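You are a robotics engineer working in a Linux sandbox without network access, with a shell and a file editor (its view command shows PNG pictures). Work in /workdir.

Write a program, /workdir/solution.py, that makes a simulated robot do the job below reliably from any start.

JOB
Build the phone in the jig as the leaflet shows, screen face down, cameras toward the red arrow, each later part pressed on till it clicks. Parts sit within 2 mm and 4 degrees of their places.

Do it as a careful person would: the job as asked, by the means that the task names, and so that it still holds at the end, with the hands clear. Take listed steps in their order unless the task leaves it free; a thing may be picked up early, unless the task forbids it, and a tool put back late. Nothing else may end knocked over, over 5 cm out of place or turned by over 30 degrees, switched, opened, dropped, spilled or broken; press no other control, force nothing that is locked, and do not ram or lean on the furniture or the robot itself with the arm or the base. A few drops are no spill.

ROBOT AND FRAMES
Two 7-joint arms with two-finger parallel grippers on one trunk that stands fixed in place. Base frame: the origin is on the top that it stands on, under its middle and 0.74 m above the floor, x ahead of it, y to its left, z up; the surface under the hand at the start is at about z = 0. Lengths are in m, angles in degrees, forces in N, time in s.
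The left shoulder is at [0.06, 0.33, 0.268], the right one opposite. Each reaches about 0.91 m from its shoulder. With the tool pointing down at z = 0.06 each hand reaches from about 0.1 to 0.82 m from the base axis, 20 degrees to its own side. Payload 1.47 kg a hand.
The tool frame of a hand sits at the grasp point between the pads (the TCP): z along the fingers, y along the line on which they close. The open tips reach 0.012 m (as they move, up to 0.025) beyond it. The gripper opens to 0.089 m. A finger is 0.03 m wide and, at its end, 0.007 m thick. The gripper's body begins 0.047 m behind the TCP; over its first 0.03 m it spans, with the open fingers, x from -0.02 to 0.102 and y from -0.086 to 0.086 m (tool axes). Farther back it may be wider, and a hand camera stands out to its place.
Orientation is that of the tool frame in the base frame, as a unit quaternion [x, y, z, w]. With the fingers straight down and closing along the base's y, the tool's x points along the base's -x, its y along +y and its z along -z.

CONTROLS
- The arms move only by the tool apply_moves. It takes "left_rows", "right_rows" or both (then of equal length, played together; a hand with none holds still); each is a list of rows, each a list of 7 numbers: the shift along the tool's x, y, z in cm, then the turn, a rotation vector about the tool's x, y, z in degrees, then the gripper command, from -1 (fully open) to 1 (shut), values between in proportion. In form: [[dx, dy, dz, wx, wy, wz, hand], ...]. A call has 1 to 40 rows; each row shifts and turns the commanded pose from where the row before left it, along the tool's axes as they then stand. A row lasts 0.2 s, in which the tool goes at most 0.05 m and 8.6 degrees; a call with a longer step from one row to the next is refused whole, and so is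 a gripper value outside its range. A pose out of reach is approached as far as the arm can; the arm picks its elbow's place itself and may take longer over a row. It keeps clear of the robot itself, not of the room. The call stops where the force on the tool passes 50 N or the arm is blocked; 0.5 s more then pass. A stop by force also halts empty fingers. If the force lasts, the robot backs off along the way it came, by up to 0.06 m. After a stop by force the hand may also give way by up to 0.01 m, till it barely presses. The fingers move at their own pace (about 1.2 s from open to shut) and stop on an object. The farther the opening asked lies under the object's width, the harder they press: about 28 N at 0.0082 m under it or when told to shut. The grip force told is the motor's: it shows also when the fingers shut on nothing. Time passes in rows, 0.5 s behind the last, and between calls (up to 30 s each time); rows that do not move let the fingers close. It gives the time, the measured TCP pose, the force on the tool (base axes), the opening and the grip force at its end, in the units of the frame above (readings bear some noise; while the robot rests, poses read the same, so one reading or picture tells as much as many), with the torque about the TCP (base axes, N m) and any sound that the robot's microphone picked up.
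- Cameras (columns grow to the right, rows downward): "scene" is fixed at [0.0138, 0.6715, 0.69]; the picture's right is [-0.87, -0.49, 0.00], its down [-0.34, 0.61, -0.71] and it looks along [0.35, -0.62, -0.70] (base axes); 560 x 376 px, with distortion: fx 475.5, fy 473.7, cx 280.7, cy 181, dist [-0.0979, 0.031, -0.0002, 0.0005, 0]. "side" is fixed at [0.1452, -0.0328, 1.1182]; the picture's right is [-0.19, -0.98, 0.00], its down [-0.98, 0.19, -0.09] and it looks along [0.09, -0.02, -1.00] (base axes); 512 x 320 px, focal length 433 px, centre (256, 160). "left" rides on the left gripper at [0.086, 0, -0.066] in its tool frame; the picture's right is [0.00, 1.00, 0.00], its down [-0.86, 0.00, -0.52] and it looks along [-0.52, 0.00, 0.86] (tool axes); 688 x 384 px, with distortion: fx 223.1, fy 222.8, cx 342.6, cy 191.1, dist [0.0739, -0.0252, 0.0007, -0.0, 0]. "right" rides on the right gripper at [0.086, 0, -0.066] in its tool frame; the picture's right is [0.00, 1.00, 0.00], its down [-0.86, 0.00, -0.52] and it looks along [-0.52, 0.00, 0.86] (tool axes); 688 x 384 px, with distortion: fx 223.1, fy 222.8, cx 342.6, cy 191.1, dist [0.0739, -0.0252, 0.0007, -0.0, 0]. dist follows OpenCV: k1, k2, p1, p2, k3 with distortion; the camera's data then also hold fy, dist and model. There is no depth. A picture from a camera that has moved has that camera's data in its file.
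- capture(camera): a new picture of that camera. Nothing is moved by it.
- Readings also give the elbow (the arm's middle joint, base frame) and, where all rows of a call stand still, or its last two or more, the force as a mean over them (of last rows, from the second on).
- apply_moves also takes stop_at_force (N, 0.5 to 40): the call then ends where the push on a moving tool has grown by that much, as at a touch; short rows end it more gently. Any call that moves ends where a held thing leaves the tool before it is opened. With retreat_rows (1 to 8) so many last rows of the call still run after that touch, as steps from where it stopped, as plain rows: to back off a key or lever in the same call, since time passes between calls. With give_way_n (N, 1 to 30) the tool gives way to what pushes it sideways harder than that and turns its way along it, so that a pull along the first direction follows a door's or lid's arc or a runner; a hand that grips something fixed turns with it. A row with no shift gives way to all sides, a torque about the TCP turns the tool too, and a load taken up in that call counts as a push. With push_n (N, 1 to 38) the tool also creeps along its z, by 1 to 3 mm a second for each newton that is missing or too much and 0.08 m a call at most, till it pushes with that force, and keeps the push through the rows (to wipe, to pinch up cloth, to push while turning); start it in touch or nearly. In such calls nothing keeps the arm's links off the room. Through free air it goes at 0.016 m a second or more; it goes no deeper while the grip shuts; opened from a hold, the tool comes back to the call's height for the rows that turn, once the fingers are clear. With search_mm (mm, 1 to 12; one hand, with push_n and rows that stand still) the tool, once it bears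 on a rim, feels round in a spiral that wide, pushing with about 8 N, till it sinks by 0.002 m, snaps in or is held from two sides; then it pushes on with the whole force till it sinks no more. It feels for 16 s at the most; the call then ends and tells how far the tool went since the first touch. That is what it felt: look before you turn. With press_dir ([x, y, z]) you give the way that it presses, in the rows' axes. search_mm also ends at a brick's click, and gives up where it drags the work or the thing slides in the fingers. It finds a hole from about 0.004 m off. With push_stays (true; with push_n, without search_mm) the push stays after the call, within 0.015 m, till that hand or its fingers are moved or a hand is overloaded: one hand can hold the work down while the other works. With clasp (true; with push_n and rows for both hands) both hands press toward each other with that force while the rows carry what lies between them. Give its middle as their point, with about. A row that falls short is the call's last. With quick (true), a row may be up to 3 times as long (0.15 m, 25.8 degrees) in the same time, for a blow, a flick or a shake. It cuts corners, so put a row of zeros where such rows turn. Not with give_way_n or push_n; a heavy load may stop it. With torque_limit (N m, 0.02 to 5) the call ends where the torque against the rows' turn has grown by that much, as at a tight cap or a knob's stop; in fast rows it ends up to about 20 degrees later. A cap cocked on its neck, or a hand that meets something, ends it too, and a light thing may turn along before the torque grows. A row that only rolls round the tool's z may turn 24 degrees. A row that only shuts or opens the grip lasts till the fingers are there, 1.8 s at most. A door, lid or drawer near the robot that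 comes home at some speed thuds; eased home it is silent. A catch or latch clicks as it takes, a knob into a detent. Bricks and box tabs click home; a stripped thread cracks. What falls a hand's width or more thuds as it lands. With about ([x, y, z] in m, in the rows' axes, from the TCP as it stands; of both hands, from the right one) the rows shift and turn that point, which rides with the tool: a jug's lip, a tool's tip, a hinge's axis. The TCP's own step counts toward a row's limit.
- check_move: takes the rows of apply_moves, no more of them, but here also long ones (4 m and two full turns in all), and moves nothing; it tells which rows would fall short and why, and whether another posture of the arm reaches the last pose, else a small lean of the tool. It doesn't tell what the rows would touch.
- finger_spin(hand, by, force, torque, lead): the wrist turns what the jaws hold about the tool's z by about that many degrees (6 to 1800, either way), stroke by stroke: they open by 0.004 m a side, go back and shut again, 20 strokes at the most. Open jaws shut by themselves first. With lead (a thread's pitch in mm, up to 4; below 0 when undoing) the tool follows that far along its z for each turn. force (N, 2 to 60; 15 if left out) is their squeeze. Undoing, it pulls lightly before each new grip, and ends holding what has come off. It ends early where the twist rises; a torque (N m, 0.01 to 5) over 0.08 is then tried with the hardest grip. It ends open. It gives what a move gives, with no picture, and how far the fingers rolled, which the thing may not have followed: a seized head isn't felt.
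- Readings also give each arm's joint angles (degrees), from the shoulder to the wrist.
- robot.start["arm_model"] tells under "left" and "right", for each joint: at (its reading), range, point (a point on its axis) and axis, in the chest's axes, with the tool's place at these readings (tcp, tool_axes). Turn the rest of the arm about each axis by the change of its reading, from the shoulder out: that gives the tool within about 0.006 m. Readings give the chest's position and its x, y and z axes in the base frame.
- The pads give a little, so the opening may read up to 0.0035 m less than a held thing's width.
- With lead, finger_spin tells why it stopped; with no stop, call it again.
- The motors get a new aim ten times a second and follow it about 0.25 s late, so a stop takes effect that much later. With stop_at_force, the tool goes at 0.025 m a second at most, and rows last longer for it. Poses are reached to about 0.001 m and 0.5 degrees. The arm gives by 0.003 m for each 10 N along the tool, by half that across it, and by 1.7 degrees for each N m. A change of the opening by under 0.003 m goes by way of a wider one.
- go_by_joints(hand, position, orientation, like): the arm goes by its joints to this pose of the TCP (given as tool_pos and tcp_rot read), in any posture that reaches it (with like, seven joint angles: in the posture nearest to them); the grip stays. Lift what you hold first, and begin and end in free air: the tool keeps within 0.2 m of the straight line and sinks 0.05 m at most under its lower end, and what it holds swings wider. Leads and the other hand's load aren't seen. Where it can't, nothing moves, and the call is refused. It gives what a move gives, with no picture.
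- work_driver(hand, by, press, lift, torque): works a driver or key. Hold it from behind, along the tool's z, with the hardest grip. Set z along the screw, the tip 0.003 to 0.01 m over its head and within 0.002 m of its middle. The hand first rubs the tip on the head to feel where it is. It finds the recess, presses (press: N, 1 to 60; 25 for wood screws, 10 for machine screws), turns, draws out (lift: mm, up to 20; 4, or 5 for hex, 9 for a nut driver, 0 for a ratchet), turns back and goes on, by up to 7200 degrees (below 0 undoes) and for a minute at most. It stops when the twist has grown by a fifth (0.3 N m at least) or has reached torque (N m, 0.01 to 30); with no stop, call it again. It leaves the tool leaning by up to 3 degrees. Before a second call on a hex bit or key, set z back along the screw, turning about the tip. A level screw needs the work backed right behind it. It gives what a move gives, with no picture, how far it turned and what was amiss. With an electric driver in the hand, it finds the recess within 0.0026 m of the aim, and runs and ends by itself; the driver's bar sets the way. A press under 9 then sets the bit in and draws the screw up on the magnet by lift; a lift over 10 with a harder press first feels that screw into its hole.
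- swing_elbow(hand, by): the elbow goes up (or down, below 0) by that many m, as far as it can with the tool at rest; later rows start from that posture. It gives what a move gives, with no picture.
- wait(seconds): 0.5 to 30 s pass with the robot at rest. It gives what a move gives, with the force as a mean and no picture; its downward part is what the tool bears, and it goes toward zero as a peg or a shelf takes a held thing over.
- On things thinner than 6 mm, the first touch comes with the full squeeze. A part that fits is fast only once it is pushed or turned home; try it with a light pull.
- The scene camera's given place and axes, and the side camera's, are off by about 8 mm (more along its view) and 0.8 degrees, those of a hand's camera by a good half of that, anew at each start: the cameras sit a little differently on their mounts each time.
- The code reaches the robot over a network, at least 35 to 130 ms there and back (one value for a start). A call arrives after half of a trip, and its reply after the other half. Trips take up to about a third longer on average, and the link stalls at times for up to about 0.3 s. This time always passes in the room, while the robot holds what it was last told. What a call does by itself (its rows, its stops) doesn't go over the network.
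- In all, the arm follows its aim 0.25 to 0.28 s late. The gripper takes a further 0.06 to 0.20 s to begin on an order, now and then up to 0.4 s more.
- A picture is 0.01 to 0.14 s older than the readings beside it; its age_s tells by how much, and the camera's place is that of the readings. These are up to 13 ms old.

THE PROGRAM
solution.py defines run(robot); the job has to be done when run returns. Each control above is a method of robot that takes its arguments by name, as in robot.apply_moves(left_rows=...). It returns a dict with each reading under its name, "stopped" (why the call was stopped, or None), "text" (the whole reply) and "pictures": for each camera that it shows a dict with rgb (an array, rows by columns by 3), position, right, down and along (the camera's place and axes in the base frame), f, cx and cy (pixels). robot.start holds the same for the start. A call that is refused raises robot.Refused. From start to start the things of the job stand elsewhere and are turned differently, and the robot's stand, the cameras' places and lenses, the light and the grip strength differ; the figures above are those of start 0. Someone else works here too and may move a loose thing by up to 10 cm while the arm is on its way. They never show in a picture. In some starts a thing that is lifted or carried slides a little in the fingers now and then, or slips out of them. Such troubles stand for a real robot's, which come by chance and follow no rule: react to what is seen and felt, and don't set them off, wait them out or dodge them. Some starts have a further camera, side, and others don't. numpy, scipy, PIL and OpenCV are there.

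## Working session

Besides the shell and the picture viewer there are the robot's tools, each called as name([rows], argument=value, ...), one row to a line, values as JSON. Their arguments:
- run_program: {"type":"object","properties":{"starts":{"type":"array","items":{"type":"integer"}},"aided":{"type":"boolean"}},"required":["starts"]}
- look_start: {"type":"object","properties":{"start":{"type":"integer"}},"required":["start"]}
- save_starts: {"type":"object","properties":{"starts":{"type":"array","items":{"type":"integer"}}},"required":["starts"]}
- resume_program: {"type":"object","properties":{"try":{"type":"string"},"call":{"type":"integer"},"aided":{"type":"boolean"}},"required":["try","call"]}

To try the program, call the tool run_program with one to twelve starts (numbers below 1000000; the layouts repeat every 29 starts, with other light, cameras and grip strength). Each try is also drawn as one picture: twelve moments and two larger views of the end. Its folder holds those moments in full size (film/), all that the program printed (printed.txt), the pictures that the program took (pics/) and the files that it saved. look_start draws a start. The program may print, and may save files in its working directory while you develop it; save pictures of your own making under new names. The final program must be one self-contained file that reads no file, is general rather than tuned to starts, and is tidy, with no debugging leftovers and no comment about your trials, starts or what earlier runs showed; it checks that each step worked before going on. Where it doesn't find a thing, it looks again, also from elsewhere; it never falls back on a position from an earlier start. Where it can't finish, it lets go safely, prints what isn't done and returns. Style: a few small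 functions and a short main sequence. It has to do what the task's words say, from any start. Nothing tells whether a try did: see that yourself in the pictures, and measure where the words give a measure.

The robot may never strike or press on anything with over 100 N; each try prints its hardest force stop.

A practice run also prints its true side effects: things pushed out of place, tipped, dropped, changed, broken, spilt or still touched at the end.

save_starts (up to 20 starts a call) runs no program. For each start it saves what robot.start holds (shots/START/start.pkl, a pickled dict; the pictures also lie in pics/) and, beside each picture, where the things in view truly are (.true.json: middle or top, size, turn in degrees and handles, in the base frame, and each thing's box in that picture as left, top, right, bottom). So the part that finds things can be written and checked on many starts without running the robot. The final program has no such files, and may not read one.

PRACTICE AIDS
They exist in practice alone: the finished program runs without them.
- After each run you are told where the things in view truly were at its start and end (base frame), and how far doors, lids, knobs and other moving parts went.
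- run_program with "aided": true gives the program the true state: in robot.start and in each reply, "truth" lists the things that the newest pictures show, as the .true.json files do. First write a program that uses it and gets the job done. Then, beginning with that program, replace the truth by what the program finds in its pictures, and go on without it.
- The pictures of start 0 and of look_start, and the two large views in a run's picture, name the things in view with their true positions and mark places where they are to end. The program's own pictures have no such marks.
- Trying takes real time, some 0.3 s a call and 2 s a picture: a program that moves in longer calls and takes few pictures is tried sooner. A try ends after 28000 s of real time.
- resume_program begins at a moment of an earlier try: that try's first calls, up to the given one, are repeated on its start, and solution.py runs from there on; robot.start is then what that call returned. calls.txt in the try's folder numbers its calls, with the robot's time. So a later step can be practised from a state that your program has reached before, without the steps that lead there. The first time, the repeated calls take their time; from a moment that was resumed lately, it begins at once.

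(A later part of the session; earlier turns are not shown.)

```bash
cd /workdir; ls; wc -l src/*.py; cat src/d_arm.py
```

```text
__pycache__
build.py
cal12.pkl
cal13.pkl
cal15.pkl
cfg.json
checks.pkl
dev.py
dev_list.py
dev_list2.py
devlib.py
dimfit.py
dims.py
e1.py
e2.py
ed.py
explib.py
j0.pkl
jigs.pkl
main.py
mdl_dev.py
o0.txt
o1.txt
off.py
part.sh
pics
pics.py
r22_0.pkl
r22_1.pkl
r23_0.pkl
r23_1.pkl
rec.py
runs
s22.py
s23.py
s23b.py
sheet.py
shots
show.py
smoke.py
solution.py
src
src_bak_025
src_bak_027
start0
study.py
t1.py
t10.py
t11.py
t12.py
t13.py
t14.py
t15.py
t16.py
t17.py
t18.py
t19.py
t2.py
t20.py
t21.py
t22.py
t23.py
t24.py
t25.py
t26.py
t27.py
t3.py
t30.py
t31.py
t32.py
t33.py
t34.py
t35.py
t36.py
t37.py
t38.py
t4.py
t40.py
t41.py
t42.py
t43.py
t44.py
t45.py
t46.py
t47.py
t5.py
t6.py
t7.py
t8.py
t9.py
truths.pkl
v
vis.py
x1.py
x2.py
x3.py
x4.py
xl.py
   84 src/a_geometry.py
  246 src/b_view.py
  118 src/c_parts.py
  195 src/c_search.py
  225 src/d_arm.py
  262 src/e_bench.py
  422 src/f_hands.py
 1552 total

# ---------------------------------------------------------------- arms

BASES = {'left': np.array([60., 330, 0]), 'right': np.array([60., -330, 0])}
POLE = np.zeros(3)
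FULL_WIDTH = 88.8
CARRY_HEIGHT = 100
TO_WRIST = pose(z=-250)
HULL = np.array([(0, 0, -10, 30), (0, 50, -60, 36), (0, -50, -60, 36), (0, 0, -75, 42), (50, 0, -80, 25),
                 (90, 0, -78, 28), (0, 0, -125, 48), (0, 0, -185, 55), (0, 0, -250, 60)], float)


class Room:
    """The space that the hands may use, as a map of distances to what stands up from the table."""
    LOW, CELL = np.array([-300., -800, 0]), 10
    CELLS = (115, 160, 50)

    def __init__(self, safe_x, views=()):
        self.safe_x = safe_x
        grid = np.stack(np.indices(self.CELLS, np.float32), -1) * self.CELL + self.LOW
        x, z = grid[..., 0], grid[..., 2]
        free = (x < safe_x + 20 + z / 2) & (x < safe_x + 300) | (z > 290) & (x < safe_x + 300)
        for view in views:
            free[~free] = np.concatenate([view.sees_table(some) for some in np.array_split(grid[~free], 6)])
        for k in range(22, -1, -1):  # the leaflets lean back, by one cell in two
            free[:-1, :, k] |= free[1:, :, k + 2]
        for centre, radius in ((BASES['left'], 45), (BASES['right'], 45), (POLE, 45)):
            free &= norm((grid - centre)[..., :2], axis=-1) > radius
        self.gaps = (ndimage.distance_transform_edt(free) * self.CELL).astype(np.float32)

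    def gap(self, points):
        return ndimage.map_coordinates(self.gaps, ((points - self.LOW) / self.CELL).T, order=1, mode='nearest')

    def crowding(self, T):
        """How far the hand at T lacks a margin of 20 mm."""
        return max(0, np.max(HULL[:, 3] + 20 - self.gap(apply(T, HULL[:, :3]))))


class Arm:
    def __init__(self, robot, side, room, sounds):
        self.robot, self.side, self.room, self.sounds = robot, side, room, sounds
        self.base, self.sign = BASES[side], np.sign(BASES[side][1])
        self.mount, self.blur, self.cast, self.jig = CAMERA, 0.8, np.ones(3), None
        self.read(robot.start)
        self.aim, self.opening, self.parked = self.T, FULL_WIDTH, False

    def call(self, control, **arguments):
        try:
            reply = getattr(self.robot, control)(**arguments)
        except self.robot.Refused as refusal:
            raise Trouble(f'{control} was refused: {refusal}') from refusal
        self.sounds += re.findall('snap|pop', ' '.join(re.findall('^heard.*', reply['text'], re.M)))
        return reply

    def read(self, reply):
        value = lambda name: reply[f'{self.side}_{name}']
        self.T = twist(np.r_[np.array(value('tool_pos')) * 1000, Rotation.from_quat(value('tcp_rot')).as_rotvec()])
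        self.width, self.squeeze = value('grip_width') * 1000, value('gripper_force')
        self.shoulder, *_, self.wrist = np.array(value('joint angles')) * self.sign
        self.load, self.time = norm(value('force')), reply['time']
        self.stopped = bool(reply['stopped']) or 'out of reach' in reply['text']

    def rows(self, poses, step=45, most_turn=8):
        """The rows through the poses, and the aim that they leave after the robot's rounding."""
        rows, aim = [], self.aim
        for goal in poses:
            start, shift, spin = aim, goal[:3, 3] - aim[:3, 3], untwist(inv(aim) @ goal)[3:]
            count = int(max(1, np.ceil(norm(shift) / step), np.ceil(np.degrees(norm(spin)) / most_turn)))
            for share in np.arange(1, count + 1) / count:
                v = untwist(inv(aim) @ pose(*shift * share) @ start @ twist([0, 0, 0, *spin * share]))
                row = np.r_[np.round(v[:3] / 10, 2), np.round(np.degrees(v[3:]), 1)]
                aim = aim @ twist(np.r_[row[:3] * 10, np.radians(row[3:])])
                rows.append([*row.tolist(), float(np.clip(1 - 2 * self.opening / FULL_WIDTH, -1, 1))])
        return rows, aim

    def move(self, *poses, step=45, **options):
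        rows, self.aim = self.rows(poses, step)
        for k in range(0, len(rows), 40):
            reply = self.call('apply_moves', **{f'{self.side}_rows': rows[k:k + 40]}, **options)
            self.read(reply)
            if self.stopped or 'commanded pose' in reply['text']:
                self.aim = moved_to(self.aim, self.T[:3, 3]) if "row's line" in reply['text'] else self.T
                return

    def at(self, goal):
        return distance(self.T, goal) < 4 and angle_between(self.T, goal) < 3

    def grip(self, opening):
        self.opening = opening
        self.move(self.aim, self.aim)

    def settle(self, goal, sideways, upward):
        """Goes to the goal and corrects what is left, till it is within these bounds."""
        self.move(goal, goal, step=8)
        for _ in range(8):
            error = self.T[:3, 3] - goal[:3, 3]
            if norm(error[:2]) < sideways and abs(error[2]) < upward or self.stopped or self.load > 5:
                break
            self.aim = pose(*0.6 * error) @ goal
            self.move(goal, goal)

    def feel_down(self, depth, step=1):
        """Sinks till it touches something, and tells whether it did."""
        self.move(raised(self.aim, -depth), step=step, stop_at_force=1.5)
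        return self.stopped

    def push_down(self, force, rows=3, **options):
        self.move(*[self.aim] * rows, push_n=force, press_dir=(-self.T[2, :3]).tolist(), **options)
        self.aim = self.T if 'give_way_n' in options else moved_to(self.aim, self.T[:3, 3])

    def above(self, T, height):
        """The pose raised; close to the arm's base it has to draw back as well."""
        radius, azimuth = self.polar(T)
        return pose(*height * (np.clip((160 - radius) / 40, 0, 0.8) * unit(azimuth) + [0, 0, 1])) @ T

    def rise(self, height):
        self.move(self.above(self.aim, min(height, 6)), self.above(self.aim, height), step=20)

    def can_reach(self, poses):
        rows, _ = self.rows(poses, 2000, 100)
        return 'fall short' not in self.call('check_move', **{f'{self.side}_rows': rows})['text']

    def polar(self, T):
        x, y, _ = T[:3, 3] - self.base
        return np.hypot(x, y), np.degrees(np.arctan2(y, x))

    def free_spot(self, radius, azimuth):
        """The nearest place where the upright hand can turn freely."""
        spot = self.base + max(radius, 260) * unit(azimuth)
        for centre, least in ((POLE, 200), *((base, 200) for base in BASES.values())):
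            spot = centre + (spot - centre) * max(1, least / norm(spot - centre))
        return np.array([min(spot[0], self.room.safe_x), spot[1], 0])

    def wrist_after(self, start, wrist, goal):
        return wrist + wrap(yaw_of(goal) - yaw_of(start)) - (self.polar(goal)[1] - self.polar(start)[1])

    def route(self, start, wrist, goal):
        """The poses from start to goal: straight if they are near, else upright over the free zone."""
        spin = wrap(yaw_of(goal) - yaw_of(start))
        unwound = wrap(self.wrist_after(start, wrist, goal)) - self.wrist_after(start, wrist, goal)
        if distance(start, goal) < 170 and angle_between(start, goal) < 50 and abs(unwound) < 1:
            return [goal]
        legs = []
        for T in (start, goal):
            high = self.above(T, max(0, CARRY_HEIGHT - T[2, 3]))
            upright = hand(*self.free_spot(*self.polar(T))[:2], high[2, 3], yaw_of(T))
            legs.append([high, moved_to(high, (high + upright)[:3, 3] / 2), upright])
        a, b = (np.array([*self.polar(leg[2]), leg[2][2, 3]]) for leg in legs)
        count = int(max(abs(spin + unwound), 2 * abs(b[1] - a[1])) / 70) + 1
        across = [hand(*self.free_spot(*(a + (b - a) * share)[:2])[:2], (a + (b - a) * share)[2],
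                       yaw_of(start) + (spin + unwound) * share) for share in np.arange(1, count) / count]
        return legs[0] + across + legs[1][::-1] + [goal]

    def strain(self, goal):
        """How much a pose is to be avoided: obstacles, the arm's own base, a wrist near its stop or out of reach."""
        radius, azimuth = self.polar(goal)
        outward, stretch = goal[:3, 2] @ unit(azimuth), self.polar(goal @ TO_WRIST)[0]
        return (self.room.crowding(goal) / 3 + max(0, 30 - abs(wrap(yaw_of(goal) - azimuth))) / 10
                + 8 * max(0, outward - 0.2) + max(0, 185 + 55 * outward - radius) / 4 + max(0, abs(azimuth) - 105) / 2
                + max(0, stretch - 650) / 40 + max(0, stretch - 720) / 2)

    def go(self, goal):
        """Travels to the goal, if it is in reach."""
        route = self.route(self.T, self.wrist, goal)
        if not self.can_reach(route):
            return False
        self.parked = False
        self.move(*route)
        if not self.stopped and not self.at(goal):
            self.move(*[goal] * 4)
            if distance(self.T, goal) < 20 and not self.at(goal):
                self.settle(goal, 2.5, 2.5)
        return self.at(goal)

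    def straighten(self, drift=45):
        """Turning the hand lets the joints drift toward their stops; this brings back the plain posture."""
        if self.parked or abs(wrap(self.shoulder + self.polar(self.T @ TO_WRIST)[1])) < drift:
            return
        radius, azimuth = self.polar(self.T)
        spot = hand(*self.free_spot(min(radius, 400), azimuth)[:2], max(self.T[2, 3], 160), yaw_of(self.T))
        self.move(self.above(self.T, max(0, CARRY_HEIGHT - self.T[2, 3])), spot)
        azimuth = self.polar(spot)[1]
        wrist = np.clip(wrap(yaw_of(spot) - azimuth + 180), -155, 155)
        goal = hand(*spot[:3, 3], azimuth + wrist - 180)
        with suppress(Trouble):
            self.read(self.call('go_by_joints', hand=self.side, position=(goal[:3, 3] / 1000).tolist(),
                                orientation=Rotation.from_matrix(goal[:3, :3]).as_quat().tolist(),
                                like=[-azimuth * self.sign, 0, 0, 120, 0, 70, wrist * self.sign]))
            self.aim = goal if self.at(goal) else self.T
            note('straightened', self.side, self.shoulder + azimuth, self.at(goal))

    def park(self):
        outward = 65 * self.sign
        for drift, turns in product((45, 0), (90, -90, 180)):
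            self.straighten(drift)
            heading = outward + turns * np.sign(wrap(yaw_of(self.T) - self.polar(self.T)[1]))
            self.parked = self.parked or self.go(hand(*(self.base + 400 * unit(outward))[:2], 320, heading))

    def shoot(self):
        return View(self.call('capture', camera=self.side)['pictures'][self.side], self)

    def look(self, target, height, earlier=(), leans=(0, 15, 31), headings=range(0, 360, 30), slants=(0, 22, 35)):
        """A picture of the target with the fingertips that far above it, from another side than the earlier ones."""
        self.straighten()
        options = []
        for heading, lean, slant, side in product(headings, leans, slants, range(0, 360, 45)):
            if slant == 0 and side:
                continue
            camera = hand(0, 0, 0, heading, lean) @ self.mount
            above = height + 28 + camera[2, 3]
            eye = target + above * (np.tan(np.radians(slant)) * unit(side) + [0, 0, 1])
            camera = moved_to(camera, eye)
            x, y, z = apply(inv(camera), target)
            if abs(x) > 0.8 * z or not -0.6 * z < y < 0.15 * z:
                continue
            goal, sight = camera @ inv(self.mount), (eye - target) / norm(eye - target)
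            sameness = sum(max(0, sight @ view.sight(target) - 0.75) for view in earlier)
            travel = abs(wrap(self.wrist_after(self.T, self.wrist, goal)) - self.wrist)
            if self.room.crowding(goal) < 15 and abs(self.polar(goal)[1]) < 130:
                options.append((self.strain(goal) + slant / 40 + z / 50 + travel / 90 + 20 * sameness, goal))
        options.sort(key=first)
        for _, goal in options[:6] + options[6:100:6]:
            if self.go(goal):
                return self.shoot()
        return None
```

```bash
cd /workdir; cat src/f_hands.py
```

```text
# ---------------------------------------------------------------- choosing a grip

@dataclass
class Hold:
    """A way to take a part. The frame, given in the part, lies between the finger corners with its z up."""
    frame: np.ndarray
    width: float
    lean: float
    tipping: float = 0  # how far the part is to be tipped over as it is put down
    skew: float = 0  # how far the pads are from square with its sides
    play: float = 7  # how much wider the fingers are opened

    @property
    def tool(self):
        return self.frame @ hand(0, 0, 0, 0, self.lean) @ pose(15, 0, -tip_depth(self.width))

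    @property
    def opening(self):
        return self.width + self.play + self.skew / 4

    def fingers(self):
        """Points on the open fingertips, in the part."""
        ys = np.outer((1, -1), (self.width / 2 + 0.7, self.opening / 2 + 3.5, self.opening / 2 + 7.5)).ravel()
        outline = [(x, 0) for x in range(-15, 16, 3)] + [(-15, -z) for z in range(3, 22, 3)]
        return apply(self.tool, [(x, y, tip_depth(self.width) + z) for (x, z), y in product(outline, ys)])


def holds(found):
    """The ways to take the part as it lies. A skewed or off-centre grip only serves to move it."""
    part, T = found.part, found.T
    up = np.round(levelled(T)[0][2, :3])
    ahead = np.array([1, 0, 0] if up[2] else [0, 0, -1])  # a part on its side shows its underside that way
    base = pose(*part.model.middle)
    base[:3, :3] = np.array([ahead, np.cross(up, ahead), up]).T
    size = np.abs(base[:3, :3].T) @ part.model.size
    base = base @ pose(z=-size[2] / 2)
    for angle in range(0, 360, 30 if part.symmetry > 4 and up[2] else 90):
        depth, width = size[:2] if angle % 180 == 0 else size[1::-1]
        if width > 70 or found.upright and part.waist and angle % 180:
            continue
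        if found.upright:
            for skew, lean in product((0, 15, -15) if part.symmetry <= 4 else (0,), (30, 18, 45, 60, 68)):
                yield Hold(pose(*part.grip, angle + skew), part.waist or width, lean, skew=abs(skew))
            if depth > 15 and not part.waist:
                yield from (Hold(pose(*part.grip, angle) @ pose(min(depth / 2 - 5, 18)), width, lean) for lean in (45, 60))
            continue
        yield from (Hold(base @ pose(0, 0, size[2] / 2 - low, angle), width, lean) for lean, low in ((30, 1.2), (45, 1.2), (31, 0.1)))
        if up[2]:
            hanging = depth - max(2, depth / 5)
            overhang = min(np.degrees(np.arcsin(min(hanging / 30, 1))), 20 + hanging / 2, 35)
            if 62 + overhang > 92 - np.degrees(np.arctan(size[2] / depth)):
                yield Hold(base @ pose(yaw=angle) @ pose(hanging - depth / 2, 0, 0.5), width, 62, -62 - overhang)
        elif angle == 0:
            yield Hold(base @ pose(depth / 2 + 0.3, 0, min(size[2] - 4.5, size[2] / 2 - 1.2 if part.symmetry > 4 else 99)), width, 3, 57)


def neighbours(bench, found):
    """The loose parts that lie close to this one."""
    near = [examine(spot.part, found.views, spot.centre) for spot in bench.waiting(but=found.part)
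            if norm((spot.outline - found.centre)[:, :2], axis=1).min() < min(found.part.length, 60) / 2 + 18]
    return [other for other in near if other.score > FAIR and other.apart(found) > 4]


def clear_spots(bench, found, radius):
    """Places on the bare table to put the part down."""
    free = bench.free
    for other in bench.waiting(but=found.part):
        free = np.minimum(free, norm((MAP - other.centre)[..., :2], axis=2) - other.part.length / 2)
    reach = np.min([norm(MAP - base, axis=2) for base in BASES.values()], 0)
    merit = np.minimum(free, radius) - norm(MAP - found.centre, axis=2) / 25 - np.abs(reach - 330) / 15
    for _ in range(4):
        spot = MAP[np.unravel_index(np.argmax(merit), merit.shape)]
        merit = merit - 99 * (norm(MAP - spot, axis=2) < 80)
        yield spot


def free_radius(bench, found):
    """How far round the part the table is bare."""
    around = norm((MAP - found.centre)[..., :2], axis=2)
    return around[(bench.free == 0) & (around > found.part.length + 8)].min()


def on_table(found, hold, spot, heading):
    """The pose of the part as it is let go at the spot."""
    T = pose(yaw=heading) @ turn(y=hold.tipping) @ inv(hold.frame)
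    lowest = apply(T, np.vstack([found.part.model.points, hold.fingers()]))[:, 2].min()
    return pose(*(spot - apply(T, found.part.model.middle))[:2], -lowest) @ T


def awkwardness(bench, found, hold, others):
    """What speaks against a hold: things under the fingers, or a hand that comes too near the table."""
    fingers, tool = apply(found.T, hold.fingers()), found.T @ hold.tool
    floor = found.outline[:, 2].min()
    things = bench.standing(found.views[0].arm) + [(other.part.model, other.T) for other in others]
    buried = max(floor - fingers[:, 2].min() - 1, *(overlap(fingers, *thing) for thing in things))
    frame = levelled(found.T @ hold.frame)[0]
    strips = [plane(raised(frame, 2) @ pose(-2, side * (hold.opening / 2 + 5)), (8, 14), 1) for side in (1, -1)]
    clutter = max(roughness(found.views, strip)[1:-1, 1:-1].max() for strip in strips)
    headroom = (apply(tool, HULL[1:, :3])[:, 2] - HULL[1:, 3]).min()
    cramped = headroom < 24 and free_radius(bench, found) < 70
    return (min(8 * buried, 12) + buried + min(20 * clutter, 4) + 20 * cramped + max(0, 12 - headroom)
            + (7 - hold.play) / 2 + hold.skew / 5 + abs(hold.lean - 30) / 30 + 10 * tool[2, 1] ** 2)


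def fitting_seats(bench, arm, part, hold):
    """The poses in which the part can go into the phone with this hold."""
    if hold.lean > 50 or hold.frame[2, 2] < 0.9 or norm(hold.frame[:3, 3] - part.grip) > 0.1:
        return []
    return [seat for seat in bench.seats(part, arm) if abs(wrap(2 * (yaw_of(inv(arm.jig) @ seat @ hold.frame) - part.across))) < 10]


def starts(bench, found, others, failed, to_seat):
    """The ways to pick the part up, as (cost, arm, hold, seats), the best first."""
    options = []
    for way in holds(found):
        cost, hold = min(((awkwardness(bench, found, hold, others), hold) for hold in (way, replace(way, play=4))), key=first)
        tool = found.T @ hold.tool
        cost += 6 * sum(distance(tool, T) < 8 and angle_between(tool, T) < 20 for T in failed)
        for rank, arm in enumerate(bench.nearest(found.centre) if cost < (12 if others and to_seat else 40) else ()):
            seats = fitting_seats(bench, arm, found.part, hold) if to_seat else []
            options.append((cost + 2 * rank + arm.strain(tool) + (0 if seats else 2 if hold.tipping else 9), arm, hold, seats))
    return sorted(options, key=first)


def plan(bench, found, others, failed, to_seat):
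    """The best move that an arm can make, as (arm, hold, pose of the part at the end, whether that is its seat):
    into the phone, else tipped toward upright or as it is onto the bare table."""
    part, options, refused = found.part, [], []
    spots = list(clear_spots(bench, found, part.length / 2 + 35 if found.upright else 110))
    for cost, arm, hold, seats in starts(bench, found, others, failed, to_seat)[:30]:
        options += [(cost + arm.strain(seat @ hold.tool), arm, hold, seat, True) for seat in seats]
        for (order, spot), heading in product(enumerate(spots), range(0, 360, 45)):
            end = on_table(found, hold, spot, heading)
            askew = abs(wrap(part.symmetry * (yaw_of(end) - yaw_of(arm.jig)))) / part.symmetry / 30 * found.upright
            options.append((cost + 9 * bool(seats) + order + askew + arm.strain(end @ hold.tool), arm, hold, end, False))
    for cost, arm, hold, end, seated in sorted(options, key=first):
        if len(refused) < 60 and refused.count((arm, id(hold))) < 3:
            bench.use(arm).straighten()
            pick, put = found.T @ hold.tool, end @ hold.tool
            there = arm.route(arm.T, arm.wrist, arm.above(pick, 16)) + [pick]
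            onward = arm.route(arm.above(pick, 20), wrap(arm.wrist_after(arm.T, arm.wrist, pick)), raised(put, 20)) + [put]
            if arm.can_reach(there + onward):
                note('plan', part.name, arm.side, cost, 'lean', hold.lean, hold.tipping, hold.skew, 'headings', yaw_of(pick), yaw_of(put), seated, len(refused))
                return arm, hold, end, seated
            refused += [(arm, id(hold))] * (1 if arm.can_reach(there) else 3)
    return None


# ---------------------------------------------------------------- taking and putting

TIME_LIMIT = 4200  # seconds


def holding(arm, hold):
    return arm.squeeze > 4 and -3 < arm.width - hold.width < 2.5 + hold.skew / 5


def still_there(found, view):
    """Whether the picture shows the part where it was found, by its painting or else by its edges."""
    part = found.part
    _, (patch,) = fit(part.model, [view], found.T, [1e-3] * 6, ((1, 1.2, 1),))
    note('before grip', likeness(found.T, patch), found.score, found.centre, truth=found.part.name)
    if likeness(found.T, patch) > 0.15:
        return True
    sheet = Sheet([view], pose(*found.centre[:2], found.centre[2] + part.model.size[2] / 2), (2 * part.length,) * 2, 0.6 * part.grain)
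    note('edges', [(spot.apart(found), spot.score) for spot in match(part, [sheet], 1)])
    return any(spot.apart(found) < 2.5 and spot.score > 0.3 for spot in match(part, [sheet], 1)[:1])


def take(arm, found, hold):
    """Picks the part up and returns the pose of the tool in the part."""
    arm.opening, top = hold.opening, found.outline[:, 2].max() - apply(found.T, hold.frame[:3, 3])[2]
    if not arm.go(arm.above(found.T @ hold.tool, top + 14)):
        raise Trouble('the hand did not get to the part')
    found = refined(found, found.views + [arm.shoot()])
    if not still_there(found, found.views[-1]):
        raise Trouble('the part is no longer there')
    goal = found.T @ hold.tool
    arm.settle(arm.above(goal, top + 2), 0.8, 1.5)
    arm.move(goal, step=2, stop_at_force=1.5)
    if not arm.stopped:
        arm.settle(goal, 0.8, 0.35)
    elif arm.T[2, 3] > goal[2, 3] + max(1.1, top - 2.2):
        note('blocked', arm.T[:3, 3] - goal[:3, 3])
        raise Trouble('the fingers met something')
    arm.grip(max(0, hold.width - 5))
    grasp = squared(inv(found.T) @ arm.T, hold)
    note('gripped', arm.T[:3, 3] - goal[:3, 3], arm.width, arm.squeeze)
    arm.rise(20)
    if not holding(arm, hold):
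        raise Trouble('the grip missed')
    return grasp


def squared(grasp, hold):
    """The pads centre the part and square it to themselves."""
    slip = untwist(inv(hold.tool) @ grasp) * [1, 0, 1, 0, 1, 0]
    return hold.tool @ twist(slip)


def carry(bench, arm, part, hold, grasp, end):
    """Brings the part over its goal, and tells whether the arm got there."""
    goal = raised(end @ grasp, part.model.size[2] + 12)
    for _ in range(2):
        arrived = arm.go(goal)
        bench.expect(part, pose(*(arm.T @ inv(grasp))[:2, 3], 6))
        if not holding(arm, hold):
            note('carry', arrived, arm.width, arm.squeeze, arm.stopped)
            raise Trouble('the part was lost on the way')
        if arrived:
            return True
        arm.straighten(0)
    return False


def set_down(bench, arm, part, grasp, end):
    arm.move(raised(end @ grasp, 5), step=10)
    arm.feel_down(12, step=1.5)
    note('set down', (arm.T @ inv(grasp))[:3, 3] - end[:3, 3])
    arm.grip(arm.width + 4)
    arm.rise(12)
    bench.expect(part, end)


def let_go(arm):
    """Opens the fingers while they give way, since a small sideways push pops a latch."""
    arm.opening = arm.width + 4
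    arm.push_down(2, rows=2, give_way_n=2)
    arm.rise(14)


def insert(bench, arm, part, hold, grasp, seat):
    """Lowers the part into its place, feeling for the pocket, and lets go."""
    held, (patch,) = fit(part.model, [arm.shoot()], arm.T @ inv(grasp), [1.5, 1.5, 0.3, 1, 1, 1])
    seen = squared(inv(held) @ arm.T, hold)
    note('in hand', likeness(held, patch), untwist(inv(arm.T @ inv(grasp)) @ held)[:3], np.degrees(untwist(inv(arm.T @ inv(grasp)) @ held)[3:]), arm.width, truth=part.name)
    if likeness(held, patch) > 0.3 and distance(inv(seen), inv(grasp)) > 0.8:
        grasp = seen
    height, snaps = max(3, 0.9 * part.model.size[2], 6 * (part is SCREEN)), bench.snaps()
    arm.settle(raised(seat @ grasp, height), 0.45, 1)
    bench.expect(part, seat)
    if not holding(arm, hold):
        raise Trouble('the part was lost over its place')
    if part.hover:
        arm.settle(raised(seat @ grasp, part.hover), 0.35, 0.3)
        note('hover', (inv(seat) @ arm.T @ inv(grasp))[:3, 3], bench.slack(), arm.load)
        arm.grip(arm.width + 4)
        return arm.rise(14)
    arm.feel_down(height + 2)
    note('touch', (inv(seat) @ arm.T @ inv(grasp))[:3, 3], bench.slack())
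    if bench.snaps() == snaps and part is not SCREEN:
        arm.push_down(3)
        note('push', (inv(seat) @ arm.T @ inv(grasp))[:3, 3], bench.slack())
    if bench.snaps() == snaps and (arm.T @ inv(grasp))[2, 3] > seat[2, 3] + 0.2:
        arm.push_down(3, search_mm=2)
        note('search', (inv(seat) @ arm.T @ inv(grasp))[:3, 3], bench.slack(), arm.stopped, arm.width)
    let_go(arm)


def press(bench, arm, part):
    """Presses on the middle of the part with the corners of the shut fingers till it clicks."""
    middle = apply(arm.jig, part.seat)
    top = max(overlap(middle[None], *thing) for thing in bench.standing(arm) + [(part.model, bench.seats(part, arm)[0])])
    goal = pose(*middle + [0, 0, top], yaw_of(arm.T)) @ Hold(pose(), 0, 30).tool
    arm.opening, snaps = 0, bench.snaps()
    arm.move(raised(goal, 17))
    arm.grip(0)
    arm.settle(raised(goal, 5), 1, 1)
    arm.feel_down(10)
    note('press', part.name, arm.T[:3, 3] - goal[:3, 3], bench.slack())
    for force in (3, 5):
        if bench.snaps() == snaps:
            arm.push_down(force)
            note('pressed', force, arm.T[:3, 3] - goal[:3, 3], bench.slack())
    arm.rise(17)


def fasten(bench, arm):
    """Latches again whatever has popped: the newest part, one that it sits on, or one beside it."""
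    stack = bench.built[-1:]
    for part in bench.built[:0:-1]:
        offset = np.subtract(stack[-1].seat, part.seat)
        if offset[2] > 0 and all(np.abs(offset[:2]) < part.model.size[:2] / 2):
            stack.append(part)
    beside = sorted((part for part in bench.built[1:] if part not in stack), key=lambda part: norm(np.subtract(part.seat, stack[0].seat)))
    for part in (stack[1:] + stack[:1] + beside) * 2:
        if bench.slack() > 0:
            press(bench, arm, part)
    if bench.slack() > 0:
        raise Trouble(f'a latch came open as the {stack[0].name} went in')


def lies_in_place(arm, part, seat, tolerance):
    arm.opening = FULL_WIDTH
    arm.rise(55)
    arm.grip(FULL_WIDTH)
    T, (patch,) = fit(part.model, [arm.shoot()], seat, [2, 2, 0.3, 1, 1, 5])
    error = norm(apply(T, part.model.points) - apply(seat, part.model.points), axis=1).max()
    note('in place', likeness(T, patch), error, truth=part.name)
    return likeness(T, patch) > 0.2 and error < tolerance


def handle(bench, found, failed, to_seat=True):
    """Makes one move with the part, or with another that is in its way. Returns the arm that put it into the phone."""
    part, others = found.part, neighbours(bench, found)
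    move = None if any(overlap(found.outline, other.part.model, other.T) > 3 and other.centre[2] > found.centre[2] + 2 for other in others) \
        else plan(bench, found, others, failed, to_seat)
    if not move:
        if not others or not to_seat:
            raise Trouble(f'no grip was found for the {part.name}')
        handle(bench, locate(bench, min(others, key=lambda other: norm(other.centre - found.centre)).part), failed, to_seat=False)
        return None
    arm, hold, end, seated = move
    failed.append(found.T @ hold.tool)
    bench.vacated.append(found)
    grasp = take(bench.use(arm), found, hold)
    if not carry(bench, arm, part, hold, grasp, end):
        end, seated = found.T, False
        if not carry(bench, arm, part, hold, grasp, end):
            raise Trouble('the arm is stuck')
    if not seated:
        set_down(bench, arm, part, grasp, end)
        return None
    snaps = bench.snaps()
    insert(bench, arm, part, hold, grasp, end)
    if part is SCREEN:
        return arm if lies_in_place(arm, part, end, 2.5) else None
    if bench.snaps() == snaps:
        press(bench, arm, part)
    if bench.snaps() > snaps:
        return arm
    if part.two_faced and lies_in_place(arm, part, end, 1.7):
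        bench.expect(part, part.flipped(end))
    return None


def recover(bench):
    """Sets down whatever a hand still holds and lifts it clear."""
    for arm in bench.arms:
        if not arm.parked:
            if arm.squeeze > 4 and arm.width > 3:
                arm.feel_down(arm.T[2, 3] - 20, step=3)
                arm.grip(arm.width + 6)
            arm.rise(25)


def persist(bench, part, step):
    """Finds the part and tries the step on it, till that succeeds."""
    failed = []
    for _ in range(14):
        if max(arm.time for arm in bench.arms) > TIME_LIMIT:
            raise Trouble('the time is up')
        for arm in bench.arms:
            arm.opening = FULL_WIDTH
        found = locate(bench, part, failed)
        try:
            result = step(bench, found, failed)
            if result:
                return result
        except Trouble as trouble:
            note('TROUBLE', trouble)
            recover(bench)
    raise Trouble(f'the {part.name} could not be handled')


def in_the_way(bench, points):
    """Whether any of the points lies where the phone or the fingers that build it will be."""
    x, y, z = np.abs(apply(inv(bench.arms[0].jig), points)).T
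    return np.any((x < 68) & (y < 35 + 10 * (x < 25)) & (z > 13.5))


def move_aside(bench, found, failed):
    return not in_the_way(bench, found.outline) or handle(bench, found, failed, to_seat=False)


def clear_jig(bench):
    """Moves loose parts out of the jig: those known to lie there, then whatever else shows on its plain bed."""
    for spot in bench.waiting():
        if in_the_way(bench, spot.outline + [0, 0, 20]):
            persist(bench, spot.part, move_aside)
    bed = plane(raised(bench.arms[0].jig, 15), (50, 114), 1)
    for _ in range(4):
        edges = blur(np.float32(roughness(bench.look_round(bed[25, 57], 50), bed)), 3)
        note('bed', edges.max())
        if edges.max() < 0.04:
            return
        point = bed[np.unravel_index(np.argmax(edges), edges.shape)]
        views = bench.look_round(point, 30)
        found = likeliest(examine(part, views, point) for part in PARTS if part.length < 60)[0]
        note('in the bed', found.part.name, found.score, found.centre, truth=found.part.name)
        if found.score > FAIR:
            bench.expect(found.part, found.T)
            persist(bench, found.part, move_aside)


def install(bench, part):
    arm = persist(bench, part, handle)
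    bench.built.append(part)
    fasten(bench, arm)


def prepare(bench):
    find_jig(bench)
    for arm in bench.arms[::-1]:
        calibrate(bench, arm)
    survey(bench)
    clear_jig(bench)


def run(robot):
    bench = Bench(robot)
    try:
        prepare(bench)
        for part in PARTS:
            install(bench, part)
    except Trouble as trouble:
        print(f'Stopped: {trouble}. Not built in:', ', '.join(part.name for part in PARTS if part not in bench.built) or 'nothing')
        recover(bench)
    for arm in bench.arms:
        arm.park()
```

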